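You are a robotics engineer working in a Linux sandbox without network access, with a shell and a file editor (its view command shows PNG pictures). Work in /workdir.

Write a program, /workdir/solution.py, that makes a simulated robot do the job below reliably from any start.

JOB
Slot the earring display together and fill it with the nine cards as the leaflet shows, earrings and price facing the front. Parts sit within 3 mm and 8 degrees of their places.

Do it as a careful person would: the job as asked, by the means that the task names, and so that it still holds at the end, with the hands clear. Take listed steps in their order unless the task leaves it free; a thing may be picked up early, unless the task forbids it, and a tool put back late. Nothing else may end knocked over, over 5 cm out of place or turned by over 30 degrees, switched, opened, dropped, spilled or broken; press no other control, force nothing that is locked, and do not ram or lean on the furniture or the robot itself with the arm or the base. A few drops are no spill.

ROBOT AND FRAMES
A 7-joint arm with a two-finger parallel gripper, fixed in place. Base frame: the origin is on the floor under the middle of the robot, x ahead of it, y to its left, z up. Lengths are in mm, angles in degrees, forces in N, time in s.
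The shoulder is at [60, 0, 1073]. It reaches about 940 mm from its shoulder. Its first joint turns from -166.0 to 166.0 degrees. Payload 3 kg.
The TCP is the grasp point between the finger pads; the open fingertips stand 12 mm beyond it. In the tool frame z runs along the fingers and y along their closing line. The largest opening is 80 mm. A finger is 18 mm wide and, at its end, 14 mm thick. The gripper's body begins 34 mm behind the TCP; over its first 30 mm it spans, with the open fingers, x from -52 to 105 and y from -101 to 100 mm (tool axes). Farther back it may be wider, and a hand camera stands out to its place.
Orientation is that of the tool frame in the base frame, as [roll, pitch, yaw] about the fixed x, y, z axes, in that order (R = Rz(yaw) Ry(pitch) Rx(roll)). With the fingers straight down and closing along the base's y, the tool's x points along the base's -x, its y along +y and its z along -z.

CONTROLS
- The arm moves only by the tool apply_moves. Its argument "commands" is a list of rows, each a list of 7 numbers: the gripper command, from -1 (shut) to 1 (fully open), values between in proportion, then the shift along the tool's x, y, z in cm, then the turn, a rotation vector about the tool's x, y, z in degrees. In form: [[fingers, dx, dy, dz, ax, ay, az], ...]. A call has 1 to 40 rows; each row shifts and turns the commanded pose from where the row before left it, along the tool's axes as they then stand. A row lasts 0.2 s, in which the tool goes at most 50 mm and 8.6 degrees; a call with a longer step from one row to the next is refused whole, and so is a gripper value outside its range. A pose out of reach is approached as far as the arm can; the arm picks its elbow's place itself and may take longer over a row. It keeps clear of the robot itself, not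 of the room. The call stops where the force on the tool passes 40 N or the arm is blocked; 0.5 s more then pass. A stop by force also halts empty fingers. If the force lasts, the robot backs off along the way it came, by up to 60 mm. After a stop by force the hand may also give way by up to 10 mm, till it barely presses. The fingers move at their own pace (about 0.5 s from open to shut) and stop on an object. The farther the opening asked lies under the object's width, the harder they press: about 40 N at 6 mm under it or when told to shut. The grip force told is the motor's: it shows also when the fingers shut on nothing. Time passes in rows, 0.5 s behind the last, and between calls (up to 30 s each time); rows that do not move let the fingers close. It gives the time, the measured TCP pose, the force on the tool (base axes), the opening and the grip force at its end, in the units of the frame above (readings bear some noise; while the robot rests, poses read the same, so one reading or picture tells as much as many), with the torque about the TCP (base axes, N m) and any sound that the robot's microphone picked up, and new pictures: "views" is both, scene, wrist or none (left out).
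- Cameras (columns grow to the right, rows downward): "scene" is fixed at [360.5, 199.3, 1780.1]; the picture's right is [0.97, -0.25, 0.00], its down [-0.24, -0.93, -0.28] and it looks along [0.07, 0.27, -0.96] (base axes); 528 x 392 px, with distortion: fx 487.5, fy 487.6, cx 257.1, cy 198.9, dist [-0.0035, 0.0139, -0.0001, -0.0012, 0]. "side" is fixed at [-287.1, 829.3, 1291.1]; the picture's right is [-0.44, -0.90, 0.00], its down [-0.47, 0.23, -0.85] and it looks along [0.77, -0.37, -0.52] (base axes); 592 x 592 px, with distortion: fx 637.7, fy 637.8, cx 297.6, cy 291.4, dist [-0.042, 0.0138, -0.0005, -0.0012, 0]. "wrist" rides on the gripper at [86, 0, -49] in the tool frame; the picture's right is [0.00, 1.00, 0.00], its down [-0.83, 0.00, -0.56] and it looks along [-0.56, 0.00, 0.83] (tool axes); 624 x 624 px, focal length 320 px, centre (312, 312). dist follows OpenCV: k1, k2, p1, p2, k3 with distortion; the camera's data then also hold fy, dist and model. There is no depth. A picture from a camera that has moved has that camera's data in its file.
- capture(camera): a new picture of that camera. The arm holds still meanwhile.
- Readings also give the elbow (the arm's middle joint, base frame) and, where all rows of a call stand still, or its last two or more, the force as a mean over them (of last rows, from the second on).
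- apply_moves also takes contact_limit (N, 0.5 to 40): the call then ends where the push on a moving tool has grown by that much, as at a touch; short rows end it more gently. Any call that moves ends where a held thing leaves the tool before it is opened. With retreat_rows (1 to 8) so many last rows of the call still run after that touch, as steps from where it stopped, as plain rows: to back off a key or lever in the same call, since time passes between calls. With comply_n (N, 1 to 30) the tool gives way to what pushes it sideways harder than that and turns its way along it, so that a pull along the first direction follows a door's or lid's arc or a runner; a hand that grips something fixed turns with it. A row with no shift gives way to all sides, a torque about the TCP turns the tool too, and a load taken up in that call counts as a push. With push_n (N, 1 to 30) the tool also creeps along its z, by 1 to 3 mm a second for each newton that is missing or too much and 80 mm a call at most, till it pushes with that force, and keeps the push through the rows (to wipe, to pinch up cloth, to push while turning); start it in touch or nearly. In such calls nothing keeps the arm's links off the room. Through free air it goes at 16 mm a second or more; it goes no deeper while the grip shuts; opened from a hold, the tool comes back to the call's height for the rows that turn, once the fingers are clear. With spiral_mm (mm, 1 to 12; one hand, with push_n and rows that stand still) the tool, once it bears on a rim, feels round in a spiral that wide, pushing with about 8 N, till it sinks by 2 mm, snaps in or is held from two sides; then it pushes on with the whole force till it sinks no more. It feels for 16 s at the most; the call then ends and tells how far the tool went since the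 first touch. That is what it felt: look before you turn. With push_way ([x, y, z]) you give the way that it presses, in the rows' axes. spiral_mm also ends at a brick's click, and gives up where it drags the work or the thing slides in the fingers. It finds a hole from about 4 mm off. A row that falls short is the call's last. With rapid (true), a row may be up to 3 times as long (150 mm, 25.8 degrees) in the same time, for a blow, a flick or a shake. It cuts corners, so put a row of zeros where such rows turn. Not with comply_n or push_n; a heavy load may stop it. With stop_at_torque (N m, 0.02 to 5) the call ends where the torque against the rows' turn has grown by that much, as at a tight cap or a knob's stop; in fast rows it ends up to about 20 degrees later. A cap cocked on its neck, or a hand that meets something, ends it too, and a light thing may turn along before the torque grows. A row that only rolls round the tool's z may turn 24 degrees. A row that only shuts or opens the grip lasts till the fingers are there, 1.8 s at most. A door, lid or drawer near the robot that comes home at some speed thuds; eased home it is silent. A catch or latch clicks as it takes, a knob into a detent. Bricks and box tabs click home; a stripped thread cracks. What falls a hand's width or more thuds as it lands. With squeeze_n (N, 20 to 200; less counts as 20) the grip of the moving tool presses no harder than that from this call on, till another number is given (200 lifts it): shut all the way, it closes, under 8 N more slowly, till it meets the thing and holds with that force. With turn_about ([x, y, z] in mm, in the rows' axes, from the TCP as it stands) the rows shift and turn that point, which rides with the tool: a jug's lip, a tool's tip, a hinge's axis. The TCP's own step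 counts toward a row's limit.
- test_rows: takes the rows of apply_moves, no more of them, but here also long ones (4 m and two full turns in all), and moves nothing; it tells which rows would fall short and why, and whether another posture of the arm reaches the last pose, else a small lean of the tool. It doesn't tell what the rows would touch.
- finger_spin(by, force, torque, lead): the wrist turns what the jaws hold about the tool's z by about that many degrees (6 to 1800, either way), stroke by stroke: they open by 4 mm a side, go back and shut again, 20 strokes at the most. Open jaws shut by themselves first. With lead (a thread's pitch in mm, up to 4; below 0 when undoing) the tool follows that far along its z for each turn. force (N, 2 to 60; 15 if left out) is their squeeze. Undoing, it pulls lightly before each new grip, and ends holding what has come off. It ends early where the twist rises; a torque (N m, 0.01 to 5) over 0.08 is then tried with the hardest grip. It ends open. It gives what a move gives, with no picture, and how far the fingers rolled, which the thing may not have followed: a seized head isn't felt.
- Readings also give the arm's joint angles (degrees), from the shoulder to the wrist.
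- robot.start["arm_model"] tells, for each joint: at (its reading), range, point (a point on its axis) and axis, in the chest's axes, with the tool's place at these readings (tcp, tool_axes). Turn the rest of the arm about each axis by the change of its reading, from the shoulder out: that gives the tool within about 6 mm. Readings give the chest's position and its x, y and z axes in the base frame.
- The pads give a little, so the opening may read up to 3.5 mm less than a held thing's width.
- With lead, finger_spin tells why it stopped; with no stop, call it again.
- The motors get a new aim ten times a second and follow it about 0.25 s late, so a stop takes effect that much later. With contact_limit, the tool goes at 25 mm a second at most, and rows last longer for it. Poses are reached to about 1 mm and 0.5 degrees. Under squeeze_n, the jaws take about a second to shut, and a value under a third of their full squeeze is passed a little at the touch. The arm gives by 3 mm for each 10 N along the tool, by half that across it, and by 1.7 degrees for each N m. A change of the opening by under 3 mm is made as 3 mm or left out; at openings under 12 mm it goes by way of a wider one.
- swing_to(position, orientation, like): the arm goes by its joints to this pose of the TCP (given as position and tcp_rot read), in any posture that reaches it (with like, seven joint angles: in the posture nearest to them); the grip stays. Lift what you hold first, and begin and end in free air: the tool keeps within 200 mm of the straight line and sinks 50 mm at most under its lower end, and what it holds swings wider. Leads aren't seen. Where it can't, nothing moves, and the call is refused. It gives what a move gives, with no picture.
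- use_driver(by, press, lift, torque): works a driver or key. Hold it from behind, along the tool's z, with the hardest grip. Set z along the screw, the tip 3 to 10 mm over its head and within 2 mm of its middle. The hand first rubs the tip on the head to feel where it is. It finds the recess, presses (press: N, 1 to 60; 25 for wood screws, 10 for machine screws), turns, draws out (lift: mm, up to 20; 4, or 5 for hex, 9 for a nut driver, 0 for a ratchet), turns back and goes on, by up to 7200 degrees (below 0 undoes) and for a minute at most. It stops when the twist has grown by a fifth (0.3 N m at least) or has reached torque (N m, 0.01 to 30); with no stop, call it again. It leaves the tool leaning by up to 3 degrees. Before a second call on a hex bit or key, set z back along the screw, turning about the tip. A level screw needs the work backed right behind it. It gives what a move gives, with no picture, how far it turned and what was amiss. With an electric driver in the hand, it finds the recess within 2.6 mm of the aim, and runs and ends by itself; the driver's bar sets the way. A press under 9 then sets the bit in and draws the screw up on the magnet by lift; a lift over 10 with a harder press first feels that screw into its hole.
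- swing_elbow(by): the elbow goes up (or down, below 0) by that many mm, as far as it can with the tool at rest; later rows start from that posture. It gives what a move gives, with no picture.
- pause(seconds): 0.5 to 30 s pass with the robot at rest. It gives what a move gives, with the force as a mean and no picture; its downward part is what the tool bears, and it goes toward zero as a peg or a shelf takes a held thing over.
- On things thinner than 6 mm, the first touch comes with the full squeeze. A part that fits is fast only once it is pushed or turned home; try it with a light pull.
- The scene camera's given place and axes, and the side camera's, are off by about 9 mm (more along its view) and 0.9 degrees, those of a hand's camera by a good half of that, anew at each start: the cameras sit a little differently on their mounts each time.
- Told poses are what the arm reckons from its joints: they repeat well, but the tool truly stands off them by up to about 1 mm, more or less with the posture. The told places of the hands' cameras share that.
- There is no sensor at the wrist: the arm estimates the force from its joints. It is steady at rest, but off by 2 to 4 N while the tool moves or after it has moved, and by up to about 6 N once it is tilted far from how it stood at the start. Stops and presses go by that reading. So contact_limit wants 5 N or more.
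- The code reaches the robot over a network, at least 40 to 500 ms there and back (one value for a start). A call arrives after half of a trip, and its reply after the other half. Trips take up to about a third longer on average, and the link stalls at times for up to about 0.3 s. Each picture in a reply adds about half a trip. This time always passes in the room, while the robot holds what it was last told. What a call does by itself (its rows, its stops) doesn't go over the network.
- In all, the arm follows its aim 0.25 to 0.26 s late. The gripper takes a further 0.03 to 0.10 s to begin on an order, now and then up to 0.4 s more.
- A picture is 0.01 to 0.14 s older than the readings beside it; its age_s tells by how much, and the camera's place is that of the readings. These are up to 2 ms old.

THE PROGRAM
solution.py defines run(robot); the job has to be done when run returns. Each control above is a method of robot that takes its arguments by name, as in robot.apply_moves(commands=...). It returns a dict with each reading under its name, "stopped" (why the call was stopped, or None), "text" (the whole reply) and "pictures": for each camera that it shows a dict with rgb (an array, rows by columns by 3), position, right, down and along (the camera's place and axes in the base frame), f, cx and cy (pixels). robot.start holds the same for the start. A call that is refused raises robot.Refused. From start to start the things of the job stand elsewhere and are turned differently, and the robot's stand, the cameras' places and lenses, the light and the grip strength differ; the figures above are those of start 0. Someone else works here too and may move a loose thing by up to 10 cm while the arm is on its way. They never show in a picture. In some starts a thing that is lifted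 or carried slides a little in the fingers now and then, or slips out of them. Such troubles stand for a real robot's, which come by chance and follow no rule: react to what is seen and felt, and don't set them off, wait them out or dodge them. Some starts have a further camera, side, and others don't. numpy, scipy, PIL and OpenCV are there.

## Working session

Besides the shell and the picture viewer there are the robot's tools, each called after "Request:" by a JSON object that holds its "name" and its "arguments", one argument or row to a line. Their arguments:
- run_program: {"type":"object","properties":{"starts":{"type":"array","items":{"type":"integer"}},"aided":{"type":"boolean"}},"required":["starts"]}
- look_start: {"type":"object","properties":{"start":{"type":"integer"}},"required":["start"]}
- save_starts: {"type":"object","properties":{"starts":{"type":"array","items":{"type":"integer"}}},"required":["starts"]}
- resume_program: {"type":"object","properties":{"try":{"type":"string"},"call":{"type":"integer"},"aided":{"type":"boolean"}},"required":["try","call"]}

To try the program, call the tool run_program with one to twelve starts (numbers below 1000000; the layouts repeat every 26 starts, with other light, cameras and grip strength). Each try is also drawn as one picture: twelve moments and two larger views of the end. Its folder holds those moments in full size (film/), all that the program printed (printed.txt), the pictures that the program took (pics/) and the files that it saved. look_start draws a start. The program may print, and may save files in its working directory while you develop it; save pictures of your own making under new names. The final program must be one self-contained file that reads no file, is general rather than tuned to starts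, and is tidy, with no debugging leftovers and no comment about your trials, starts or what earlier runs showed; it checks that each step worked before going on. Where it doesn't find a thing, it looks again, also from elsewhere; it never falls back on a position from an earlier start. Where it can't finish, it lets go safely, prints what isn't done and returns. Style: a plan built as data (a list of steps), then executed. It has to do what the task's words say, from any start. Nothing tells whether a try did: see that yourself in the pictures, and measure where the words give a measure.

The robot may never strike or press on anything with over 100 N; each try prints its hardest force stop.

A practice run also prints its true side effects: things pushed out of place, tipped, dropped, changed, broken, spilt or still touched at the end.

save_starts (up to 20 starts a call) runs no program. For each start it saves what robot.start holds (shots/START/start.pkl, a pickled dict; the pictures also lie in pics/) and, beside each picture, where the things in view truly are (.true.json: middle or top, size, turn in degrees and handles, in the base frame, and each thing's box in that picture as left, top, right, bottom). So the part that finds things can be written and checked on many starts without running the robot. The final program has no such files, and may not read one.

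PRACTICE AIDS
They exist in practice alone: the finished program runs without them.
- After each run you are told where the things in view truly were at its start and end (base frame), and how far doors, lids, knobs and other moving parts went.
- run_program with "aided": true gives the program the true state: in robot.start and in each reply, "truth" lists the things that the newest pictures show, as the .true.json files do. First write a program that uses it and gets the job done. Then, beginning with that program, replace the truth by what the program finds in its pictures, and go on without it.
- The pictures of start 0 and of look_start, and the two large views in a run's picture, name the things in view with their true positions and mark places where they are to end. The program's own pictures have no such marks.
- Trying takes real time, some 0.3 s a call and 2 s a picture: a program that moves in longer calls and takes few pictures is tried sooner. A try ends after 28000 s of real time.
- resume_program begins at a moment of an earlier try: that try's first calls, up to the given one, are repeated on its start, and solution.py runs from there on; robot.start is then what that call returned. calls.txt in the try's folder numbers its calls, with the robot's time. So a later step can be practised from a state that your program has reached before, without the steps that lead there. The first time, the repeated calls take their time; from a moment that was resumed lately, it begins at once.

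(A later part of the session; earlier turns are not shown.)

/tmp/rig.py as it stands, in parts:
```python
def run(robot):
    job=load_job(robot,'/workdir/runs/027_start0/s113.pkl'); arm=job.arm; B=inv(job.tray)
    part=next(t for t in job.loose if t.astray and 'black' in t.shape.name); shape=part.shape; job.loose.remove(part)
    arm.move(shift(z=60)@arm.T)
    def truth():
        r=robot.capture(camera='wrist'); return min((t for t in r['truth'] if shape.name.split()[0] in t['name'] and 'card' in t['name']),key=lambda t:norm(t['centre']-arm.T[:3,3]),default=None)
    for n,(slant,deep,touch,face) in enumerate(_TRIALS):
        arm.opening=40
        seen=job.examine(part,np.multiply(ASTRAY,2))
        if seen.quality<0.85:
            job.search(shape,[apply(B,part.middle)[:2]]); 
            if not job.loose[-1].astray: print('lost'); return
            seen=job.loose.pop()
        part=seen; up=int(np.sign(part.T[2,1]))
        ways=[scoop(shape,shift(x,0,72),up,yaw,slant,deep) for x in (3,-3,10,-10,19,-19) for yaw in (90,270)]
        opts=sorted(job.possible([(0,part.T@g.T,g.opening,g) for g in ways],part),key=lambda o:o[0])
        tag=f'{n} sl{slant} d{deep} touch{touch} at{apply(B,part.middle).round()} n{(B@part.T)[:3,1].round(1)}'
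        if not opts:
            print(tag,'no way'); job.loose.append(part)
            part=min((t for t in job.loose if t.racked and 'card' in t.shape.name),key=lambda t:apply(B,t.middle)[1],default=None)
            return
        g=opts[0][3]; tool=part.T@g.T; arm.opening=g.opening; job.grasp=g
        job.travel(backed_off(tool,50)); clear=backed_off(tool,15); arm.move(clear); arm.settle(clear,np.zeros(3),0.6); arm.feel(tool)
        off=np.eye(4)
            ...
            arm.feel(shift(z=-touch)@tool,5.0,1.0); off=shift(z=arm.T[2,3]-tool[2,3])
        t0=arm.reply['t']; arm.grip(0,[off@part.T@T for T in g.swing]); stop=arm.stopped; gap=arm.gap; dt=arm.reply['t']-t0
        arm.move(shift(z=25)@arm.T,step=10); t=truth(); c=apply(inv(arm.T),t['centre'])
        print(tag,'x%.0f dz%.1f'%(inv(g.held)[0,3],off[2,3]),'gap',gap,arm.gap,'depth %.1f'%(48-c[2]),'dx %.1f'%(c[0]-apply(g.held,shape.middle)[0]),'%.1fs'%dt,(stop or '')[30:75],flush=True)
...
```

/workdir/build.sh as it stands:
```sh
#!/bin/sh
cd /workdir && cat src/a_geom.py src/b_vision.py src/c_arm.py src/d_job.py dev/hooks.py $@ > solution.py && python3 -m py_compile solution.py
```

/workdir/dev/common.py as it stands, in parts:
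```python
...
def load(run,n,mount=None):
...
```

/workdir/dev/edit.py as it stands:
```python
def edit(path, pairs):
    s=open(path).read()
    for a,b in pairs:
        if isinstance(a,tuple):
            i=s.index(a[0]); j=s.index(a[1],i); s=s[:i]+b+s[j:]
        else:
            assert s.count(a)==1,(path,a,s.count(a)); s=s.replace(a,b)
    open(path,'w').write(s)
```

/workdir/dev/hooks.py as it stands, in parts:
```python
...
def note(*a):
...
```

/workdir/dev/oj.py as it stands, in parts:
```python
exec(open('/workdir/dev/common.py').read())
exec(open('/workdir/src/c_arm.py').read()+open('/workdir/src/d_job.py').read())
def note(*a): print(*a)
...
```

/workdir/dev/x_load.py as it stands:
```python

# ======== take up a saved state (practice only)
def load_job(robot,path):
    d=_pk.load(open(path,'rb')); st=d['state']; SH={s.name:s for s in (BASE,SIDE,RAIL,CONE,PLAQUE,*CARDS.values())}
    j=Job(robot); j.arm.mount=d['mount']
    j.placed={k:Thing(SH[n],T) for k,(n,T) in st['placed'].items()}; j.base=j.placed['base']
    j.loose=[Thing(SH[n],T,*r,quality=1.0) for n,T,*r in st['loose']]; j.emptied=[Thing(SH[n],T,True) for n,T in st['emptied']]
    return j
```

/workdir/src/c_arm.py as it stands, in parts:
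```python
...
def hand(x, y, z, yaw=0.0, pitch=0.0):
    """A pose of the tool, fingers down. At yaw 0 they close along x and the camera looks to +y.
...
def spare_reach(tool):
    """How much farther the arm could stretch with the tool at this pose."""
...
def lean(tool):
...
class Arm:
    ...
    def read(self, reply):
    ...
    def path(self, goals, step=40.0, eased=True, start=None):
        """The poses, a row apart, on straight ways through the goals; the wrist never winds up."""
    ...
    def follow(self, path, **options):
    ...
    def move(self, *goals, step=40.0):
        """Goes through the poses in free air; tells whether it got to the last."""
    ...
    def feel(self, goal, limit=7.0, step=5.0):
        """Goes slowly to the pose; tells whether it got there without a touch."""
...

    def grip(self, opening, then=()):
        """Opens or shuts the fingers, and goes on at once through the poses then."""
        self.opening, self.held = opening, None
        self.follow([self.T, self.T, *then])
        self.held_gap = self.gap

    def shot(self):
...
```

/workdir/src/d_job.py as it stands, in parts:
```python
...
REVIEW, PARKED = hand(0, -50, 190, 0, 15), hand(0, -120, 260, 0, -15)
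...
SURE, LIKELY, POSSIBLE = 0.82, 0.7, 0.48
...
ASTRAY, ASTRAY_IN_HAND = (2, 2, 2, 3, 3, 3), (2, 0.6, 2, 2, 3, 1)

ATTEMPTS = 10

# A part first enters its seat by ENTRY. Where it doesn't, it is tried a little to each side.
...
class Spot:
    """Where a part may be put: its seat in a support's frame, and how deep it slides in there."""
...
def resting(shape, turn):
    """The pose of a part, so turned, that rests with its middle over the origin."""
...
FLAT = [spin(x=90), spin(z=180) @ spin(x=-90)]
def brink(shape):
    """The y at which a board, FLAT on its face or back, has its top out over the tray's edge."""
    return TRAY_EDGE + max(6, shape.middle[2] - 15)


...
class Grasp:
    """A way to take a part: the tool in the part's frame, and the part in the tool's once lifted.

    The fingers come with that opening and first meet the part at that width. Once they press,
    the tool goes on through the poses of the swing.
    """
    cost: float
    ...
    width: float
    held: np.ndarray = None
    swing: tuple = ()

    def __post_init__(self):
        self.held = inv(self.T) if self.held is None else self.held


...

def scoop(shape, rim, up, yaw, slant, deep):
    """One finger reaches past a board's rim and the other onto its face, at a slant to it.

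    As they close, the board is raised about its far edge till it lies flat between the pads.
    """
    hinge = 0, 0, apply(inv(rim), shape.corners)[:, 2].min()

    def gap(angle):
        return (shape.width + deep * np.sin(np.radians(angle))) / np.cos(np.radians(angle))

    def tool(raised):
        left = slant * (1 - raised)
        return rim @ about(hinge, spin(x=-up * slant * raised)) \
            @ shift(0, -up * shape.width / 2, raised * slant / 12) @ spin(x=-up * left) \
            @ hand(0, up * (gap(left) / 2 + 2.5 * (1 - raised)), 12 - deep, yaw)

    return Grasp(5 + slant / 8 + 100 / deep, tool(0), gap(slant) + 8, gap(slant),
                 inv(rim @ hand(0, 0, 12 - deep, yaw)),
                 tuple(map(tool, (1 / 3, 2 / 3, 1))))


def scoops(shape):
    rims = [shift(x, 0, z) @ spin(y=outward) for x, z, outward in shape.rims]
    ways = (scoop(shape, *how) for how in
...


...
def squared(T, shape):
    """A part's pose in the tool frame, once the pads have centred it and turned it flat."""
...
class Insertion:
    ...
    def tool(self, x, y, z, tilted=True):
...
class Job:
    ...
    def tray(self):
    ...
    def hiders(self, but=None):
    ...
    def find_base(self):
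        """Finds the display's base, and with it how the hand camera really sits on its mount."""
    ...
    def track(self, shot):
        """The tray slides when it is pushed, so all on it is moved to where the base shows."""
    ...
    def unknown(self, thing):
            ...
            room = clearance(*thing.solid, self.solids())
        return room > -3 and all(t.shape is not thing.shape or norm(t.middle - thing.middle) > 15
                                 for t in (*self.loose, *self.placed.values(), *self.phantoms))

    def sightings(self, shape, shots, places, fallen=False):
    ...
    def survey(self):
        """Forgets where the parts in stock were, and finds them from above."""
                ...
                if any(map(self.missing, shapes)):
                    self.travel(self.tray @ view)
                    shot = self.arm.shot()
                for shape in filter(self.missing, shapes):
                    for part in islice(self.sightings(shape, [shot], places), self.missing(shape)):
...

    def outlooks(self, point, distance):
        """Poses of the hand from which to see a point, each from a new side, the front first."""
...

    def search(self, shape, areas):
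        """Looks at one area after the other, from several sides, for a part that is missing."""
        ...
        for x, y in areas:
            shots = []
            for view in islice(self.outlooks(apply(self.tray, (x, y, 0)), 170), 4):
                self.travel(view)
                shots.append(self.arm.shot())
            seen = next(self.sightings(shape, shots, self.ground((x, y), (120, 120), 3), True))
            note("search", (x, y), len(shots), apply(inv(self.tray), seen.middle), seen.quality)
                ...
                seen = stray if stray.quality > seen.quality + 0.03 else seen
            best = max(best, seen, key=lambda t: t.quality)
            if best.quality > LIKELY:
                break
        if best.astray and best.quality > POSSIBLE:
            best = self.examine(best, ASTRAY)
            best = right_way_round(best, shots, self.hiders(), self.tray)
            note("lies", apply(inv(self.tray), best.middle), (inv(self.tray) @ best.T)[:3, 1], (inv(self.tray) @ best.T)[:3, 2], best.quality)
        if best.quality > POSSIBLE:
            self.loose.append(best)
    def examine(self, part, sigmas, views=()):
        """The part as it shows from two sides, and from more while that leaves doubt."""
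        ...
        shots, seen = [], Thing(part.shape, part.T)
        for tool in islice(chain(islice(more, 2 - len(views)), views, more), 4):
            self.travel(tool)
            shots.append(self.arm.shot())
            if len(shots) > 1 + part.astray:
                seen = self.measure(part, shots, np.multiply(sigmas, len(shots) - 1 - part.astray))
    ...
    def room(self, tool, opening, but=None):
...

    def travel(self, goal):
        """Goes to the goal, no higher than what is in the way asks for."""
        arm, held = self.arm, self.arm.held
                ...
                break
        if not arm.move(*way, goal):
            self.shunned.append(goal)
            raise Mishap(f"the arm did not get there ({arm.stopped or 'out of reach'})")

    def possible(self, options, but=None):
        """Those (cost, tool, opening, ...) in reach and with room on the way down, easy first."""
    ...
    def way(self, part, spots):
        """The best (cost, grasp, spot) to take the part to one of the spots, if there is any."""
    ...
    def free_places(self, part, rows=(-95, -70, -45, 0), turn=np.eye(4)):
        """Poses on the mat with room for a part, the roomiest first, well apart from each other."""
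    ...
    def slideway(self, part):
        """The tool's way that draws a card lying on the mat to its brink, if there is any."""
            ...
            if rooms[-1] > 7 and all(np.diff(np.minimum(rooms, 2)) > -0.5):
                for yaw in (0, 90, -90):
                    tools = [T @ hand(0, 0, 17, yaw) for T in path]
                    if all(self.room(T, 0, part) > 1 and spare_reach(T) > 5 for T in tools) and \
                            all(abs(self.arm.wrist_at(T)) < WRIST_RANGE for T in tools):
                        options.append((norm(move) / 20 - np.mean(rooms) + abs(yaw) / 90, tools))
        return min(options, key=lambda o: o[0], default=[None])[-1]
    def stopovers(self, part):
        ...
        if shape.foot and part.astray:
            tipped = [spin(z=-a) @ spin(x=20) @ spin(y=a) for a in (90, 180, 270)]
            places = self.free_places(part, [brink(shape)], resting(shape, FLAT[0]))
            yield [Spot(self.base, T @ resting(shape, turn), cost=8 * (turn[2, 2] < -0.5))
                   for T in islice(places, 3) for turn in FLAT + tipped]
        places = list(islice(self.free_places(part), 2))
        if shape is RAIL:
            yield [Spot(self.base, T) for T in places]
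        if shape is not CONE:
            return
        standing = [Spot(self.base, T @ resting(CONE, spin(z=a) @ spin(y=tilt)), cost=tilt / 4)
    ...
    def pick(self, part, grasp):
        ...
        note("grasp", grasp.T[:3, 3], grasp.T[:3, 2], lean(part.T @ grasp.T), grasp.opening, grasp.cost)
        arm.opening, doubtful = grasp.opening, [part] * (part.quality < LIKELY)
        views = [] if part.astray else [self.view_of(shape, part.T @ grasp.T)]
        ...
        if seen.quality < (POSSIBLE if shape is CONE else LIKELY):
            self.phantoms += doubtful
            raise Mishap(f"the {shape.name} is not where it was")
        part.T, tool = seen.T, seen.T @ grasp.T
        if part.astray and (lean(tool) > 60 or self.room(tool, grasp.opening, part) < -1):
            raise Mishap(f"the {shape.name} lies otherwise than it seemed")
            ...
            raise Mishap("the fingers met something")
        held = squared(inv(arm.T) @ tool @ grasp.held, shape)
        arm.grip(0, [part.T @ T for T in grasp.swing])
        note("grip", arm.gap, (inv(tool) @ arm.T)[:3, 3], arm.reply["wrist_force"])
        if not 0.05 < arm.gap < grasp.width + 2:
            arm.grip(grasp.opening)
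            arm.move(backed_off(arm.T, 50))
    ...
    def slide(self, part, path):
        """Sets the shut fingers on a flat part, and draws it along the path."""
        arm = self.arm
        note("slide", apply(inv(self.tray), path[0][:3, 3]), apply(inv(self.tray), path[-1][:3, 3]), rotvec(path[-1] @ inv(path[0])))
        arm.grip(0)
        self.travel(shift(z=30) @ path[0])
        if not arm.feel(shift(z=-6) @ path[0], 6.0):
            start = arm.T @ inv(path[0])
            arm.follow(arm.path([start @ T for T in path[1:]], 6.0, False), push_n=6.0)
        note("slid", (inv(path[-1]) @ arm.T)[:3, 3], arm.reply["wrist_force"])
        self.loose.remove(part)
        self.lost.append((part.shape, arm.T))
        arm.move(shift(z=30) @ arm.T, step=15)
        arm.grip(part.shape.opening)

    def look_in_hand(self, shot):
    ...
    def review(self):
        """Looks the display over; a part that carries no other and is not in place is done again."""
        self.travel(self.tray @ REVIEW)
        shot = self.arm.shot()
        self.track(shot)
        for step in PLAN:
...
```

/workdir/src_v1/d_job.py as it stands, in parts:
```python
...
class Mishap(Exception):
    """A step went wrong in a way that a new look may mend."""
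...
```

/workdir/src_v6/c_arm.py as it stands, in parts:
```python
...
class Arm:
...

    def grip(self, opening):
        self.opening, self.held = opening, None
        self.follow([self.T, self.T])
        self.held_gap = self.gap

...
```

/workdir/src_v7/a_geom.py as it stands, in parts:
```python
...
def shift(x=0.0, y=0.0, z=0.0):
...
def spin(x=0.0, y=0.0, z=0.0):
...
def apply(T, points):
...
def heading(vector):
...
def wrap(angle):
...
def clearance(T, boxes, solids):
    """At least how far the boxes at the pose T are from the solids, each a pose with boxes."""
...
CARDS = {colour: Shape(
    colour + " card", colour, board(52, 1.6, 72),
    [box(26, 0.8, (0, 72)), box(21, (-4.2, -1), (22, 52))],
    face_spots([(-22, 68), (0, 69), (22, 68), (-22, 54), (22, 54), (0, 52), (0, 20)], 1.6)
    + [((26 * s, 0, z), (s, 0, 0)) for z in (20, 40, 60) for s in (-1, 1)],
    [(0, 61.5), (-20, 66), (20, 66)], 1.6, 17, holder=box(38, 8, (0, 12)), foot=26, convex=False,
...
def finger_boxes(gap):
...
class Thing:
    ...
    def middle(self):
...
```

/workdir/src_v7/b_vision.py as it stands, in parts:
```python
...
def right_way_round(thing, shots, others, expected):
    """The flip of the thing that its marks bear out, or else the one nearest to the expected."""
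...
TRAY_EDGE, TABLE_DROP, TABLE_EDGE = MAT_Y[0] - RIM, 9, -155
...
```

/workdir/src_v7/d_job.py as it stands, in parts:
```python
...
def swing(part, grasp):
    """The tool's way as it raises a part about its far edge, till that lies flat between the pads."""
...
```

Request:
{"name": "resume_program", "arguments": {
  "try": "027_start0",
  "call": 1013,
  "aided": true
}}

```text
start 0: the program ran to its end; ended at 2709 s after 85 calls; force stops 0; side effects: ed card01 on the floor; picture: runs/036_start0/film.png
truly, at the start (base frame, mm): stepped side middle [289.0, 720.0, 805.0], turned -135.0 degrees; stepped side middle [320.0, 752.0, 805.0], turned -135.0 degrees; slotted rail middle [192.0, 619.0, 769.0], turned -44.0 degrees; pink display card middle [582.0, 343.0, 795.0], turned -45.0 degrees; teal display card middle [636.0, 289.0, 795.0], turned -45.0 degrees; black display card middle [689.0, 236.0, 795.0], turned -45.0 degrees; slotted rail middle [223.0, 651.0, 769.0], turned -46.0 degrees; teal display card middle [671.0, 325.0, 795.0], turned -45.0 degrees; black display card middle [725.0, 271.0, 795.0], turned -45.0 degrees; pink display card middle [618.0, 378.0, 795.0], turned -45.0 degrees; slotted rail middle [255.0, 682.0, 769.0], turned -45.0 degrees; black display card middle [760.0, 307.0, 795.0], turned -45.0 degrees; pink display card middle [653.0, 414.0, 795.0], turned -45.0 degrees; teal display card middle [707.0, 360.0, 795.0], turned -45.0 degrees; price plaque middle [603.0, 257.0, 776.0], turned -45.0 degrees; ring cone middle [448.0, 322.0, 784.0], turned 126.0 degrees
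truly, at the end (base frame, mm): stepped side middle [397.0, 566.0, 809.0], turned -45.0 degrees; stepped side middle [525.0, 440.0, 809.0], turned -45.0 degrees; slotted rail middle [432.0, 473.0, 794.0], turned -45.0 degrees; pink display card middle [545.0, 347.0, 765.0], turned -9.0 degrees; teal display card middle [316.0, 117.0, 3.0], turned -139.0 degrees; black display card middle [479.0, 420.0, 830.0], turned -45.0 degrees; slotted rail middle [460.0, 501.0, 824.0], turned -45.0 degrees; teal display card middle [429.0, 470.0, 830.0], turned -45.0 degrees; black display card middle [727.0, 273.0, 795.0], turned -45.0 degrees; pink display card middle [379.0, 519.0, 830.0], turned -45.0 degrees; slotted rail middle [256.0, 683.0, 769.0], turned -45.0 degrees; black display card middle [762.0, 308.0, 795.0], turned -45.0 degrees; pink display card middle [537.0, 263.0, 763.0], turned -24.0 degrees; teal display card middle [584.0, 209.0, 762.0], turned -40.0 degrees; price plaque middle [402.0, 444.0, 780.0], turned -45.0 degrees; ring cone middle [450.0, 323.0, 784.0], turned 126.0 degrees
0 -90 0 0 4 stops ['[-19.    0.7]', '[10.8 14. ]', '[0.8 0.1]'] Fz [ 0. -1.  2.] end [ 331.1 -100.6    3.1] 0
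20 -90 0 0.8 4 stops ['[-13.6  -0.4]', '[-3.2  5.4]', '[-4.8  1.3]'] Fz [2. 4. 6.] end [ 322.6 -100.5    3.1] -1
20 -90 0 2 4 stops ['[-9.8 -0. ]', '[-8.   1.1]', '[-8.1  0.9]'] Fz [ 4.  8. 14.] end [ 319.7 -103.3    3.1] -1
0 -90 0 2 4 stops ['[-12.9  -0.5]', '[-7.1  2.2]', '[-7.5  2.4]'] Fz [ 4.  8. 12.] end [ 319.7 -100.5    3.1] 1
20 0 0 1.2 4 stops ['[-23.9   0.7]', '[-17.7   3. ]', '[-19.7   0.2]'] Fz [3. 4. 7.] end [ 307.7 -102.6    3.1] 0
0 -90 15 1.2 4 stops ['[-41.5  -0.6]', '[-18.6  12.2]', '[-29.4  -3.6]'] Fz [-0. -1. -1.] end [ 300.6 -104.     3.1] 2
20 -90 15 1.2 10 stops ['[-50.9  -5.9]', '[-25.8   8.7]', '[-34.3  -5.6]'] Fz [-0.  1.  0.] end [ 295.  -106.8    3.1] 3
```

```bash
cd /workdir && python3 - <<'E'
exec(open('dev/edit.py').read())
edit('src/c_arm.py',[
('def grip(self, opening, then=()):','def grip(self, opening, then=(), **options):'),
('self.follow([self.T, self.T, *then])','self.follow([self.T, self.T, *then], **options)')])
s=open('/tmp/rig.py').read()
s=s.replace("for n,(slant,deep,touch,face) in","for n,(slant,deep,touch,face,sq) in").replace("for T in g.swing]);","for T in g.swing],squeeze_n=sq);").replace("arm.move(shift(z=25)@arm.T,step=10); t=truth()","arm.grip(0,squeeze_n=200); arm.move(shift(z=25)@arm.T,step=10); t=truth()").replace("touch{touch} at","sq{sq} at")
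open('/tmp/rig.py','w').write(s)
E
cat > /tmp/cfg.py <<'E'
_FOOT=(237,-9,12)
_TRIALS=[(74,d,4,f,20) for f in (0,1) for d in (5,5,3.5,5,7,3.5)]
E
./build.sh dev/x_load.py /tmp/rig.py /tmp/cfg.py
```

```text
(no output)
```

Request:
{"name": "resume_program", "arguments": {
  "try": "027_start0",
  "call": 343,
  "aided": true
}}

```text
start 0: the program ran to its end; ended at 962 s after 99 calls; force stops 0; side effects: none; picture: runs/037_start0/film.png
truly, at the start (base frame, mm): stepped side middle [289.0, 720.0, 805.0], turned -135.0 degrees; stepped side middle [320.0, 752.0, 805.0], turned -135.0 degrees; slotted rail middle [192.0, 619.0, 769.0], turned -44.0 degrees; pink display card middle [582.0, 343.0, 795.0], turned -45.0 degrees; teal display card middle [636.0, 289.0, 795.0], turned -45.0 degrees; black display card middle [689.0, 236.0, 795.0], turned -45.0 degrees; slotted rail middle [223.0, 651.0, 769.0], turned -46.0 degrees; teal display card middle [671.0, 325.0, 795.0], turned -45.0 degrees; black display card middle [725.0, 271.0, 795.0], turned -45.0 degrees; pink display card middle [618.0, 378.0, 795.0], turned -45.0 degrees; slotted rail middle [255.0, 682.0, 769.0], turned -45.0 degrees; black display card middle [760.0, 307.0, 795.0], turned -45.0 degrees; pink display card middle [653.0, 414.0, 795.0], turned -45.0 degrees; teal display card middle [707.0, 360.0, 795.0], turned -45.0 degrees; price plaque middle [603.0, 257.0, 776.0], turned -45.0 degrees; ring cone middle [448.0, 322.0, 784.0], turned 126.0 degrees
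truly, at the end (base frame, mm): stepped side middle [396.0, 565.0, 809.0], turned -45.0 degrees; stepped side middle [523.0, 437.0, 809.0], turned -45.0 degrees; slotted rail middle [430.0, 471.0, 794.0], turned -45.0 degrees; pink display card middle [521.0, 341.0, 766.0], turned 5.0 degrees; teal display card middle [530.0, 348.0, 771.0], turned 20.0 degrees; black display card middle [607.0, 291.0, 768.0], turned -45.0 degrees; slotted rail middle [458.0, 500.0, 824.0], turned -45.0 degrees; teal display card middle [427.0, 468.0, 830.0], turned -45.0 degrees; black display card middle [723.0, 269.0, 795.0], turned -45.0 degrees; pink display card middle [377.0, 518.0, 830.0], turned -45.0 degrees; slotted rail middle [255.0, 682.0, 769.0], turned -45.0 degrees; black display card middle [758.0, 305.0, 795.0], turned -45.0 degrees; pink display card middle [652.0, 412.0, 795.0], turned -45.0 degrees; teal display card middle [705.0, 358.0, 795.0], turned -45.0 degrees; price plaque middle [400.0, 443.0, 780.0], turned -45.0 degrees; ring cone middle [447.0, 321.0, 784.0], turned 126.0 degrees
0 sl74 d5 sq20 at[256. -52.  13.] n[-0. -0.  1.] x19 dz-1.6 gap 0.0 0.0 depth -51.5 dx 0.0 6.2s 
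1 sl74 d5 sq20 at[256. -49.  13.] n[-0.   0.2  1. ] x19 dz-3.2 gap 0.0 0.0 depth -50.2 dx 0.0 2.5s 
2 sl74 d3.5 sq20 at[256. -43.  12.] n[-0.  0.  1.] x19 dz-1.7 gap 0.0 0.0 depth -52.1 dx -0.8 2.4s 
3 sl74 d5 sq20 at[255. -43.  12.] n[-0.  0.  1.] x19 dz-1.4 gap 0.0 0.0 depth -50.6 dx 0.6 6.2s 
4 sl74 d7 sq20 at[255. -40.  12.] n[-0.  0.  1.] x19 dz-0.9 gap 0.0 0.0 depth -52.9 dx 0.4 6.3s 
5 sl74 d3.5 sq20 at[254. -34.  12.] n[-0.  0.  1.] x19 dz-1.2 gap 0.0 0.0 depth -56.2 dx 0.3 6.2s 
6 sl74 d5 sq20 at[253. -27.  11.] n[-0.  -0.1  1. ] no way
```

```bash
cd /workdir && python3 - <<'E'
exec(open('dev/edit.py').read())
edit('src/d_job.py',[
('''    held: np.ndarray = None
    swing: tuple = ()
''','''    held: np.ndarray = None
    touch: np.ndarray = None
    swing: tuple = ()
'''),
('''    The fingers come with that opening and first meet the part at that width. Once they press,
    the tool goes on through the poses of the swing.
''','''    The fingers come with that opening and first meet the part at that width. In a scoop, the tool
    feels on toward the pose touch before they close, and then goes through those of the swing.
'''),
('''                 inv(rim @ hand(0, 0, 12 - deep, yaw)),
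''','''                 inv(rim @ hand(0, 0, 12 - deep, yaw)), shift(y=-3.5 * up * (slant > 45)) @ tool(0),
'''),
('''        held = squared(inv(arm.T) @ tool @ grasp.held, shape)
        arm.grip(0, [part.T @ T for T in grasp.swing])
''','''        held = squared(inv(arm.T) @ tool @ grasp.held, shape)
        if grasp.swing:
            arm.feel(part.T @ grasp.touch, 5.0, step=1.0)
        arm.grip(0, [shift(*(arm.T - tool)[:3, 3]) @ part.T @ T for T in grasp.swing])
'''),
("return TRAY_EDGE + max(6, shape.middle[2] - 15)","return TRAY_EDGE + max(6, shape.middle[2] - 23)"),
# sliding
("tools = [T @ hand(0, 0, 17, yaw) for T in path]","tools = [T @ hand(0, 0, 17, yaw) for T in path]"),
("for yaw in (0, 90, -90):\n                    tools","for yaw in (90, -90, 0):\n                    tools"),
("if all(self.room(T, 0, part) > 1 and spare_reach(T) > 5 for T in tools) and","if all(self.room(T, SPREAD, part) > 1 and spare_reach(T) > 5 for T in tools) and"),
("norm(move) / 20 - np.mean(rooms) + abs(yaw) / 90, tools","norm(move) / 20 - np.mean(rooms) - abs(yaw) / 90, tools"),
('''        """Sets the shut fingers on a flat part, and draws it along the path."""''','''        """Sets the fingertips on a flat part, and draws it along the path."""'''),
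('''        arm.grip(0)
        self.travel(shift(z=30) @ path[0])
        if not arm.feel(shift(z=-6) @ path[0], 6.0):
            start = arm.T @ inv(path[0])
            arm.follow(arm.path([start @ T for T in path[1:]], 6.0, False), push_n=6.0)
''','''        arm.grip(SPREAD)
        self.travel(shift(z=30) @ path[0])
        if not arm.feel(shift(z=-6) @ path[0], 6.0) and arm.follow([arm.T] * 6, push_n=9.0):
            start = arm.T @ inv(path[0])
            arm.follow(arm.path([start @ T for T in path[1:]], 5.0, False), push_n=9.0)
'''),
('''        arm.move(shift(z=30) @ arm.T, step=15)
        arm.grip(part.shape.opening)
''','''        arm.move(shift(z=30) @ arm.T, step=15)
'''),
("ATTEMPTS = 10\n","ATTEMPTS = 12\n\n# The opening of the fingers when they draw a card over the mat.\nSPREAD = 20\n"),
('''            tipped = [spin(z=-a) @ spin(x=20) @ spin(y=a) for a in (90, 180, 270)]
            places = self.free_places(part, [brink(shape)], resting(shape, FLAT[0]))
            yield [Spot(self.base, T @ resting(shape, turn), cost=8 * (turn[2, 2] < -0.5))
                   for T in islice(places, 3) for turn in FLAT + tipped]
''','''            places = self.free_places(part, [brink(shape)], resting(shape, FLAT[0]))
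            places = list(islice(places, 3))
            yield [Spot(self.base, T @ resting(shape, turn)) for T in places for turn in FLAT]
            tipped = [spin(z=-a) @ spin(x=20) @ spin(y=a) for a in (90, 180, 270)]
            places = self.free_places(part, [-90], resting(shape, FLAT[0]))
            yield [Spot(self.base, T @ shift(*apply(turn, (0, 20, 0))[:2]) @ resting(shape, turn))
                   for T in islice(places, 3) for turn in tipped]
'''),
# phantoms
('''        return room > -3 and all(t.shape is not thing.shape or norm(t.middle - thing.middle) > 15
                                 for t in (*self.loose, *self.placed.values(), *self.phantoms))
''','''
        def same(others):
            return sum(t.shape is thing.shape and norm(t.middle - thing.middle) < 15 for t in others)

        return room > -3 and not same(self.loose + list(self.placed.values())) and \\
            same(t for t in self.phantoms if t.astray == thing.astray) < 2
'''),
("arm.opening, doubtful = grasp.opening, [part] * (part.quality < LIKELY)","arm.opening, doubtful = grasp.opening, [replace(part)] * (1 + (part.quality < LIKELY))"),
('''            self.phantoms += doubtful
            self.shunned += [tool] * part.astray
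''','''            self.phantoms += doubtful * (part.quality < SURE)
            self.shunned += [tool] * part.astray
'''),
('''        part.T, tool = seen.T, seen.T @ grasp.T
''','''        part.T, part.quality, tool = seen.T, seen.quality, seen.T @ grasp.T
'''),
# search
('''            shots = []
            for view in islice(self.outlooks(apply(self.tray, (x, y, 0)), 170), 4):
                self.travel(view)
                shots.append(self.arm.shot())
            seen = next(''','''            shots = list(islice(self.shots_from(self.outlooks(apply(self.tray, (x, y, 0)), 170)), 4))
            seen = next('''),
('''    def search(self, shape, areas):''','''    def shots_from(self, views):
        """A shot from each of the views that the arm gets to."""
        for view in views:
            if self.reaches(view):
                yield self.arm.shot()

    def search(self, shape, areas):'''),
('''            best = max(best, seen, key=lambda t: t.quality)
            if best.quality > LIKELY:
                break
        if best.astray and best.quality > POSSIBLE:
            best = self.examine(best, ASTRAY)
            best = right_way_round(best, shots, self.hiders(), self.tray)
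            note("lies", apply(inv(self.tray), best.middle), (inv(self.tray) @ best.T)[:3, 1], (inv(self.tray) @ best.T)[:3, 2], best.quality)
''','''            if seen.astray and seen.quality > POSSIBLE:
                seen = right_way_round(self.examine(seen, ASTRAY), shots, self.hiders(), self.tray)
                note("lies", apply(inv(self.tray), seen.middle), (inv(self.tray) @ seen.T)[:3, 1], (inv(self.tray) @ seen.T)[:3, 2], seen.quality)
            best = max(best, seen, key=lambda t: t.quality)
            if best.quality > (SURE if best.astray else LIKELY):
                break
'''),
('''        for tool in islice(chain(islice(more, 2 - len(views)), views, more), 4):
            self.travel(tool)
            shots.append(self.arm.shot())
''','''        for shot in islice(self.shots_from(chain(islice(more, 2 - len(views)), views, more)), 4):
            shots.append(shot)
'''),
('''    def travel(self, goal):
        """Goes to the goal, no higher than what is in the way asks for."""''','''    def reaches(self, goal):
        """Goes to the goal, no higher than what is in the way asks for; tells if it got there."""'''),
('''        if not arm.move(*way, goal):
            self.shunned.append(goal)
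            raise Mishap(f"the arm did not get there ({arm.stopped or 'out of reach'})")
''','''        if arm.move(*way, goal):
            return True
        self.shunned.append(goal)
        note("not reached", apply(inv(self.tray), goal[:3, 3]), lean(goal), spare_reach(goal), arm.joints)
        if arm.stopped:
            raise Mishap(f"the arm was stopped on its way ({arm.stopped})")
        return False

    def travel(self, goal):
        if not self.reaches(goal):
            raise Mishap("the arm did not get there")
'''),
])
E
python3 - <<'E'
import re
# why were views out of reach?
L=open('/workdir/runs/027_start32/log.txt').read().split('\n')
R={l.split()[0]:l for l in open('/workdir/runs/027_start32/replies.txt')}
for l in L:
    if 'did not get' in l:
        c=re.search(r'c\d+',l).group(0); t=R[c]; print(c,re.search(r'position.*?tcp_rot: \[.*?\]',t).group(0),re.search(r'joint angles: \[.*?\]',t).group(0),t.split('chest axes')[1][60:330])
E
```

```text
c794 position: [842.4, 218.4, 906.5] | tcp_rot: [-180.0, 2.5, -125.4] joint angles: [12.8, 69.0, 7.1, 33.2, -5.2, 76.0, -38.2]  | stops so far: 1, the hardest at 40 N

c886 position: [891.8, 260.4, 864.1] | tcp_rot: [-179.6, 26.5, -125.5] joint angles: [14.3, 76.0, 1.7, 32.9, 18.9, 51.6, -49.2] s so far: 1, the hardest at 40 N

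c1032 position: [886.7, 288.3, 858.0] | tcp_rot: [-177.3, 22.3, -141.3] joint angles: [22.1, 80.0, -12.9, 27.1, 20.7, 52.2, -25.6] s so far: 1, the hardest at 40 N

c1058 position: [803.2, 309.3, 907.0] | tcp_rot: [-178.2, -1.9, -99.3] joint angles: [17.8, 67.3, 14.6, 36.8, -16.5, 76.6, -53.5] s so far: 1, the hardest at 40 N
```

```bash
cd /workdir && python3 - <<'E'
exec(open('dev/edit.py').read())
edit('src/d_job.py',[
(('    def shots_from(self, views):','    def search(self'),'''    def shot_from(self, view):
        self.travel(view, exact=False)
        return self.arm.shot()

'''),
('''            shots = list(islice(self.shots_from(self.outlooks(apply(self.tray, (x, y, 0)), 170)), 4))
''','''            views = self.outlooks(apply(self.tray, (x, y, 0)), 170)
            shots = [self.shot_from(view) for view in islice(views, 4)]
'''),
('''        for shot in islice(self.shots_from(chain(islice(more, 2 - len(views)), views, more)), 4):
            shots.append(shot)
''','''        for view in islice(chain(islice(more, 2 - len(views)), views, more), 4):
            shots.append(self.shot_from(view))
'''),
('''    def reaches(self, goal):
        """Goes to the goal, no higher than what is in the way asks for; tells if it got there."""''','''    def travel(self, goal, exact=True):
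        """Goes to the goal, no higher than what is in the way asks for."""'''),
(('        if arm.move(*way, goal):\n','    def possible('),'''        if not arm.move(*way, goal):
            self.shunned.append(goal)
            note("not reached", apply(inv(self.tray), goal[:3, 3]), lean(goal), spare_reach(goal), arm.joints)
            if exact or arm.stopped:
                raise Mishap(f"the arm did not get there ({arm.stopped or 'out of reach'})")

'''),
('''                    self.travel(self.tray @ view)
                    shot = self.arm.shot()
''','''                    shot = self.shot_from(self.tray @ view)
'''),
('''        self.travel(self.tray @ REVIEW)
        shot = self.arm.shot()
''','''        shot = self.shot_from(self.tray @ REVIEW)
'''),
('''        self.travel(self.tray @ REVIEW)
        self.track(arm.shot())
''','''        self.track(self.shot_from(self.tray @ REVIEW))
'''),
])
E
cat > /tmp/rig.py <<'E'

def run(robot):
    job=Job(robot); job.find_base(); job.survey(); arm=job.arm; B=inv(job.tray); rng=np.random.default_rng()
    def truth(shape):
        r=robot.capture(camera='wrist'); return min((t for t in r['truth'] if shape.name.split()[0] in t['name'] and 'card' in t['name']),key=lambda t:norm(t['centre']-arm.T[:3,3]),default=None)
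    def tip(shape,face):
        held=arm.held; T=job.tray@shift(*_FOOT)@spin(x=20)@spin(z=180*face)
        job.travel(shift(z=15)@T@inv(held.T)); arm.feel(shift(z=-8)@T@inv(held.T),step=3.0); arm.grip(30); arm.move(shift(z=40)@arm.T)
    def fresh(face):
        part=min((t for t in job.loose if t.racked and 'card' in t.shape.name),key=lambda t:apply(B,t.middle)[1])
        job.pick(part,job.way(part,[Spot(job.base,shift(*_FOOT))])[1]); tip(part.shape,face); return part.shape
    shape=fresh(_TRIALS[0][2]); where=np.array(_FOOT[:2])-(0,36)
    for n,(slant,deep,face) in enumerate(_TRIALS):
        tag=f'{n} sl{slant} d{deep}'
        for k in range(4):
            job.search(shape,[where]); part=job.loose[-1]
            if not part.astray: print(tag,'lost'); return
            L=B@part.T; where=apply(B,part.middle)[:2]; tag+=' (%.0f %.0f %s %.0f)'%(*where,'fd' if L[2,1]>0 else 'fu',wrap(heading(L[:3,2])+90))
            up=int(np.sign(part.T[2,1])); ways=[scoop(shape,shift(x,0,72),up,yaw,slant,deep) for x in (3,-3,10,-10,19,-19) for yaw in (90,270)]
            opts=sorted(job.possible([(0,part.T@g.T,g.opening,g) for g in ways],part),key=lambda o:o[0])
            if opts: break
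            path=job.slideway(part)
            if not path: print(tag,'no slideway'); return
            job.slide(part,path); where=apply(B,path[-1][:3,3])[:2]; tag+=' slide'+('!' if 'limit' in ''.join(open('log.txt').readlines()[-2:]) else '')
        if not opts: print(tag,'no way'); job.loose.remove(part); continue
        g=opts[0][3]
        try: job.pick(part,g); t=truth(shape); c=apply(inv(arm.T),t['centre']); res='depth %.1f'%(48-c[2]); arm.held.T=shift(z=c[2]-apply(arm.held.T,shape.middle)[2])@arm.held.T
        except Mishap as e:
            res=str(e)
            if part in job.loose: job.loose.remove(part)
        print(tag,'x%.0f'%inv(g.held)[0,3],res,[l.split('limit at')[1][:5] for l in open('log.txt').readlines()[-6:] if 'limit at' in l],flush=True)
        if arm.held: tip(shape,_TRIALS[min(n+1,len(_TRIALS)-1)][2]); where=np.array(_FOOT[:2])-(0,36)
        else: arm.grip(30)
E
cat > /tmp/cfg.py <<'E'
_FOOT=(180,-50,0)
_TRIALS=[(s,d,f) for f in (0,1) for s,d in ((74,5),(74,7),(68,5),(62,5),(52,5),(40,7))]
E
./build.sh /tmp/rig.py /tmp/cfg.py
```

```text
(no output)
```

Request:
{"name": "run_program", "arguments": {
  "starts": [0,32],
  "aided": true
}}

```text
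start 0: the program crashed; ended at 682 s after 243 calls; force stops 2, the hardest at 111 N; side effects: ed card00 is still touched; picture: runs/038_start0/film.png
truly, at the start (base frame, mm): stepped side middle [289.0, 720.0, 805.0], turned -135.0 degrees; stepped side middle [320.0, 752.0, 805.0], turned -135.0 degrees; slotted rail middle [192.0, 619.0, 769.0], turned -44.0 degrees; pink display card middle [582.0, 343.0, 795.0], turned -45.0 degrees; teal display card middle [636.0, 289.0, 795.0], turned -45.0 degrees; black display card middle [689.0, 236.0, 795.0], turned -45.0 degrees; slotted rail middle [223.0, 651.0, 769.0], turned -46.0 degrees; teal display card middle [671.0, 325.0, 795.0], turned -45.0 degrees; black display card middle [725.0, 271.0, 795.0], turned -45.0 degrees; pink display card middle [618.0, 378.0, 795.0], turned -45.0 degrees; slotted rail middle [255.0, 682.0, 769.0], turned -45.0 degrees; black display card middle [760.0, 307.0, 795.0], turned -45.0 degrees; pink display card middle [653.0, 414.0, 795.0], turned -45.0 degrees; teal display card middle [707.0, 360.0, 795.0], turned -45.0 degrees; price plaque middle [603.0, 257.0, 776.0], turned -45.0 degrees; ring cone middle [448.0, 322.0, 784.0], turned 126.0 degrees
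truly, at the end (base frame, mm): stepped side middle [289.0, 720.0, 805.0], turned -135.0 degrees; stepped side middle [320.0, 752.0, 805.0], turned -135.0 degrees; slotted rail middle [192.0, 619.0, 769.0], turned -44.0 degrees; pink display card middle [486.0, 279.0, 762.0], turned -45.0 degrees; teal display card middle [636.0, 289.0, 795.0], turned -45.0 degrees; black display card middle [689.0, 236.0, 795.0], turned -45.0 degrees; slotted rail middle [224.0, 651.0, 769.0], turned -46.0 degrees; teal display card middle [671.0, 325.0, 795.0], turned -45.0 degrees; black display card middle [725.0, 271.0, 795.0], turned -45.0 degrees; pink display card middle [618.0, 378.0, 795.0], turned -45.0 degrees; slotted rail middle [255.0, 682.0, 769.0], turned -45.0 degrees; black display card middle [760.0, 307.0, 795.0], turned -45.0 degrees; pink display card middle [653.0, 413.0, 795.0], turned -45.0 degrees; teal display card middle [706.0, 360.0, 795.0], turned -45.0 degrees; price plaque middle [604.0, 257.0, 776.0], turned -45.0 degrees; ring cone middle [448.0, 322.0, 784.0], turned 126.0 degrees
0 sl74 d5 (179 -89 fd 0) slide (179 -119 fd 1) x19 depth 13.5 [' 111 ']
1 sl74 d7 (178 -89 fd 1) slide (179 -121 fd -0) x19 the fingers missed the pink card []
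2 sl68 d5 (177 -104 fd -1) x19 the fingers missed the pink card []
3 sl62 d5 (176 -61 fd 6) slide (176 -121 fd 0) slide (176 -122 fd -0) slide (177 -122 fd 0) slide! no way
Traceback (most recent call last):
  File "solution.py", line 1845, in run
    if not opts: print(tag,'no way'); job.loose.remove(part); continue
                                      ~~~~~~~~~~~~~~~~^^^^^^
ValueError: list.remove(x): x not in list

start 32: the program ran to its end; ended at 125 s after 45 calls; force stops 0; side effects: none; picture: runs/038_start32/film.png
truly, at the start (base frame, mm): stepped side middle [394.0, 685.0, 805.0], turned -135.0 degrees; stepped side middle [426.0, 716.0, 805.0], turned -135.0 degrees; slotted rail middle [298.0, 583.0, 769.0], turned -44.0 degrees; pink display card middle [688.0, 308.0, 795.0], turned -45.0 degrees; teal display card middle [742.0, 254.0, 795.0], turned -45.0 degrees; black display card middle [795.0, 201.0, 795.0], turned -45.0 degrees; slotted rail middle [329.0, 615.0, 769.0], turned -46.0 degrees; teal display card middle [777.0, 290.0, 795.0], turned -45.0 degrees; black display card middle [831.0, 236.0, 795.0], turned -45.0 degrees; pink display card middle [724.0, 343.0, 795.0], turned -45.0 degrees; slotted rail middle [361.0, 647.0, 769.0], turned -45.0 degrees; black display card middle [866.0, 271.0, 795.0], turned -45.0 degrees; pink display card middle [759.0, 378.0, 795.0], turned -45.0 degrees; teal display card middle [813.0, 325.0, 795.0], turned -45.0 degrees; price plaque middle [709.0, 221.0, 776.0], turned -45.0 degrees; ring cone middle [575.0, 268.0, 784.0], turned -144.0 degrees
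truly, at the end (base frame, mm): stepped side middle [394.0, 685.0, 805.0], turned -135.0 degrees; stepped side middle [426.0, 716.0, 805.0], turned -135.0 degrees; slotted rail middle [298.0, 583.0, 769.0], turned -44.0 degrees; pink display card middle [688.0, 308.0, 795.0], turned -45.0 degrees; teal display card middle [619.0, 261.0, 762.0], turned -37.0 degrees; black display card middle [795.0, 201.0, 795.0], turned -45.0 degrees; slotted rail middle [329.0, 615.0, 769.0], turned -46.0 degrees; teal display card middle [777.0, 290.0, 795.0], turned -45.0 degrees; black display card middle [831.0, 236.0, 795.0], turned -45.0 degrees; pink display card middle [724.0, 343.0, 795.0], turned -45.0 degrees; slotted rail middle [361.0, 647.0, 769.0], turned -45.0 degrees; black display card middle [866.0, 271.0, 795.0], turned -45.0 degrees; pink display card middle [759.0, 378.0, 795.0], turned -45.0 degrees; teal display card middle [813.0, 325.0, 795.0], turned -45.0 degrees; price plaque middle [709.0, 221.0, 776.0], turned -45.0 degrees; ring cone middle [574.0, 268.0, 784.0], turned -145.0 degrees
0 sl74 d5 (183 -91 fd 8) no slideway
```

```bash
cd /workdir && grep -B2 -A1 'limit at' runs/038_start0/replies.txt | sed -E 's/joint angles.*chest axes: [^|]*//; s/\| tcp_rot[^|]*//; s/ft_torque[^|]*\|//' | cut -c1-330; python3 - <<'E'
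import pickle,numpy as np
s=pickle.load(open('/workdir/shots/0/start.pkl','rb')); m=s['arm_model']
print({k:v for k,v in m.items() if k!='joints'} if isinstance(m,dict) else m)
for j in m['joints']: print(j)
E
```

```text
c77 t: 200.6 | position: [486.1, 248.7, 774.2] | wrist_force: [-0.8, 0.3, 0.2] |  finger_gap: 31.7 | grasp_force: 0.0 | 
c78 t: 202.0 | position: [486.1, 249.1, 771.6] | wrist_force: [0.3, 1.0, 0.3] |  finger_gap: 31.7 | grasp_force: 0.1 | | stopped in row 4: the force on the tool changed by as much as was asked; the commanded pose now lies on the row's line, as far along as the tool got
c79 t: 208.2 | position: [489.1, 252.3, 826.1] | wrist_force: [-2.7, 1.2, 6.1] |  finger_gap: 0.9 | grasp_force: 39.8 | | stops so far: 1, the hardest at 111 N | stopped in row 4: the force on the tool passed its limit at 111 N (the readings are from after the stop); the commanded pose is now the measured one
c80 t: 209.9 | position: [489.3, 251.9, 853.5] | wrist_force: [-0.2, 0.8, -0.5] |  finger_gap: 0.7 | grasp_force: 40.1 | | stops so far: 1, the hardest at 111 N
--
c241 t: 678.1 | position: [486.0, 278.6, 776.5] | wrist_force: [-3.0, -1.4, 7.5] | mean force: [-3.48, -1.76, 8.33] |  finger_gap: 20.1 | grasp_force: 0.4 | | stops so far: 1, the hardest at 111 N
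c242 t: 681.1 | position: [486.0, 278.5, 776.5] | wrist_force: [-0.4, 1.9, 10.5] |  finger_gap: 20.1 | grasp_force: 0.3 | | stops so far: 1, the hardest at 111 N
c243 t: 681.8 | position: [486.3, 278.2, 776.8] | wrist_force: [-1.2, 0.6, 0.6] |  finger_gap: 20.0 | grasp_force: 0.1 | | stops so far: 2, the hardest at 111 N | stopped in row 1: the force on the tool passed its limit at 40 N (the readings are from after the stop); the commanded pose is now the measured one
{'at': [37.8, -15.88, 0.27, 143.1, 0.1, 52.79, 37.98], 'range': [[-164.0, 164.0], [-99.0, 99.0], [-164.0, 164.0], [6.0, 174.0], [-164.0, 164.0], [-33.0, 179.0], [-209.0, 119.0]], 'point': [[60.0, 0.0, 0.0], [60.0, 0.0, 0.0], [-8.3, -53.0, 303.9], [54.2, -4.0, 326.5], [334.3, 215.1, 159.9], [334.3, 215.1, 159.9], [403.6, 269.3, 52.9]], 'axis': [[0.0, 0.0, 1.0], [-0.6129, 0.7901, 0.0], [-0.2161, -0.1677, 0.9619], [-0.6166, 0.7873, -0.0013], [0.6274, 0.4903, -0.605], [-0.6157, 0.788, 0.0001], [-0.0003, -0.0001, -1.0]], 'slides': [False, False, False, False, False, False, False], 'tcp': [403.6, 269.2, -47.1], 'tool_axes': [[-1.0, -0.0004, 0.0003], [-0.0004, 1.0, -0.0001], [-0.0003, -0.0001, -1.0]]}Traceback (most recent call last):
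  File "<stdin>", line 4, in <module>
KeyError: 'joints'
```

```bash
cd /workdir && python3 - <<'E'
exec(open('dev/edit.py').read())
edit('src/d_job.py',[
('''    touch: np.ndarray = None
''',''),
('''    The fingers come with that opening and first meet the part at that width. In a scoop, the tool
    feels on toward the pose touch before they close, and then goes through those of the swing.
''','''    The fingers come with that opening, go through the poses of the swing, and close to that width.
'''),
(('def scoop(shape, rim','def scoops('),'''def scoop(shape, rim, up, yaw, slant, deep):
    """One finger reaches deep past a board's rim, at a slant to its face.

    Its pad raises the board about the far edge and slides on down it. Only when the board lies
    almost flat against that pad do the fingers close.
    """
    length = -apply(inv(rim), shape.corners)[:, 2].min()
    thickness = shape.width / 2 + (up * shape.boxes[:, :, 1]).max()
    a = np.radians(slant)
    opening = (thickness + 1 + deep * np.sin(a)) / np.cos(a) + 5
    start = shift(y=-up * shape.width / 2) @ spin(x=-up * slant)
    tool = start @ hand(0, up * (opening / 2 - 1.5), 12 - deep, yaw)
    pad = apply(start, (0, -up * (1.5 - shape.width / 2), 0))
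    raised = np.linspace(0, max(0, a - (opening - shape.width) / 2 / length), 8)
    inward = 1 + np.clip(raised / 0.45 - 1.3, 0, 1) * (11 - deep)
    swing = [rim @ shift(*(0, up * r * np.sin(b), r * np.cos(b) - length) - pad) @ tool
             for b, r in zip(raised, length - inward)]
    aside = abs(apply(inv(rim), shape.middle)[0])
    return Grasp(5 + slant / 8 + 100 / deep + aside / 4, rim @ tool, opening, shape.width,
                 inv(rim @ hand(0, 0, 13 - deep - inward[-1], yaw)), swing)


'''),
('''        if grasp.swing:
            arm.feel(part.T @ grasp.touch, 5.0, step=1.0)
        arm.grip(0, [shift(*(arm.T - tool)[:3, 3]) @ part.T @ T for T in grasp.swing])
''','''        if grasp.swing and not arm.follow([arm.T] + [part.T @ T for T in grasp.swing], contact_limit=8.0):
            note("swing stopped", (arm.T - part.T @ grasp.swing[-1])[:3, 3], arm.reply["wrist_force"])
        arm.grip(0)
'''),
('''        return self.room(part.T @ grasp.T, grasp.width, part) > -1 and \\
            all(self.room(part.T @ T, grasp.width / 2, part) > 0 for T in grasp.swing)''','''        way = [part.T @ T for T in (grasp.T, *grasp.swing)]
        return self.room(way[-1], grasp.width, part) > -1 and \\
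            all(self.room(tool, grasp.opening, part) > 0 for tool in way[1::2])'''),
])
edit('src/c_arm.py',[
(('    def grip(self, opening','        self.held_gap = self.gap'),'''    def grip(self, opening):
        self.opening, self.held = opening, None
        self.follow([self.T, self.T])
''')])
s=open('/tmp/rig.py').read()
s=s.replace("job.possible([(0,part.T@g.T,g.opening,g) for g in ways],part)","job.possible([(g.cost,part.T@g.T,g.opening,g) for g in ways],part)").replace("print(tag,'no way'); job.loose.remove(part); continue","print(tag,'no way'); continue")
s=s.replace("            if opts: break\n","            if opts: break\n            if where[1]<-118: job.loose.remove(part); break\n").replace("if 'limit at' in l],flush","if 'limit at' in l],[l[l.index('swing'):-1] for l in open('log.txt').readlines()[-6:] if 'swing' in l],flush")
open('/tmp/rig.py','w').write(s)
E
cat > /tmp/cfg.py <<'E'
_FOOT=(180,-50,0)
_TRIALS=[(s,d,f) for f in (0,1) for s,d in ((74,5),(74,7),(68,5),(74,3.5),(62,5))]
E
./build.sh /tmp/rig.py /tmp/cfg.py && cat > /tmp/t1.py <<'E'
exec(open('/workdir/dev/oj.py').read())
c=CARDS['pink']
for up in (1,-1):
  for sl,d in ((74,5),(40,7),(0,10)):
    g=scoop(c,shift(3,0,72),up,90,sl,d); print(up,sl,d,'open %.1f'%g.opening,'clear %.1f'%clearance(g.T,finger_boxes(g.opening),[(np.eye(4),c.boxes)]),inv(g.held)[:3,3],[tuple((T-g.T)[1:3,3].round(0)) for T in g.swing[::2]+g.swing[-1:]].__repr__().replace('np.float64',''))
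E
python3 /tmp/t1.py
```

```text
1 74 5 open 31.9 clear 1.5 [ 3. -0. 73.] [((1.0), (-2.0)), ((23.0), (-5.0)), ((42.0), (-15.0)), ((54.0), (-33.0)), ((58.0), (-42.0))]
1 40 7 open 14.3 clear 1.5 [ 3.   -0.   76.78] [((1.0), (-1.0)), ((14.0), (-3.0)), ((26.0), (-6.0)), ((37.0), (-11.0)), ((42.0), (-14.0))]
1 0 10 open 7.6 clear 1.5 [ 3. -0. 74.] [((2.0), (-1.0)), ((2.0), (-1.0)), ((2.0), (-1.0)), ((2.0), (-1.0)), ((2.0), (-1.0))]
-1 74 5 open 44.2 clear 1.5 [ 3.   -0.   73.52] [((-1.0), (-2.0)), ((-21.0), (-5.0)), ((-39.0), (-13.0)), ((-52.0), (-28.0)), ((-56.0), (-37.0))]
-1 40 7 open 18.7 clear 1.5 [ 3. -0. 77.] [((-1.0), (-1.0)), ((-13.0), (-2.0)), ((-24.0), (-5.0)), ((-35.0), (-10.0)), ((-40.0), (-13.0))]
-1 0 10 open 11.0 clear 1.5 [ 3. -0. 74.] [((-2.0), (-1.0)), ((-2.0), (-1.0)), ((-2.0), (-1.0)), ((-2.0), (-1.0)), ((-2.0), (-1.0))]
```

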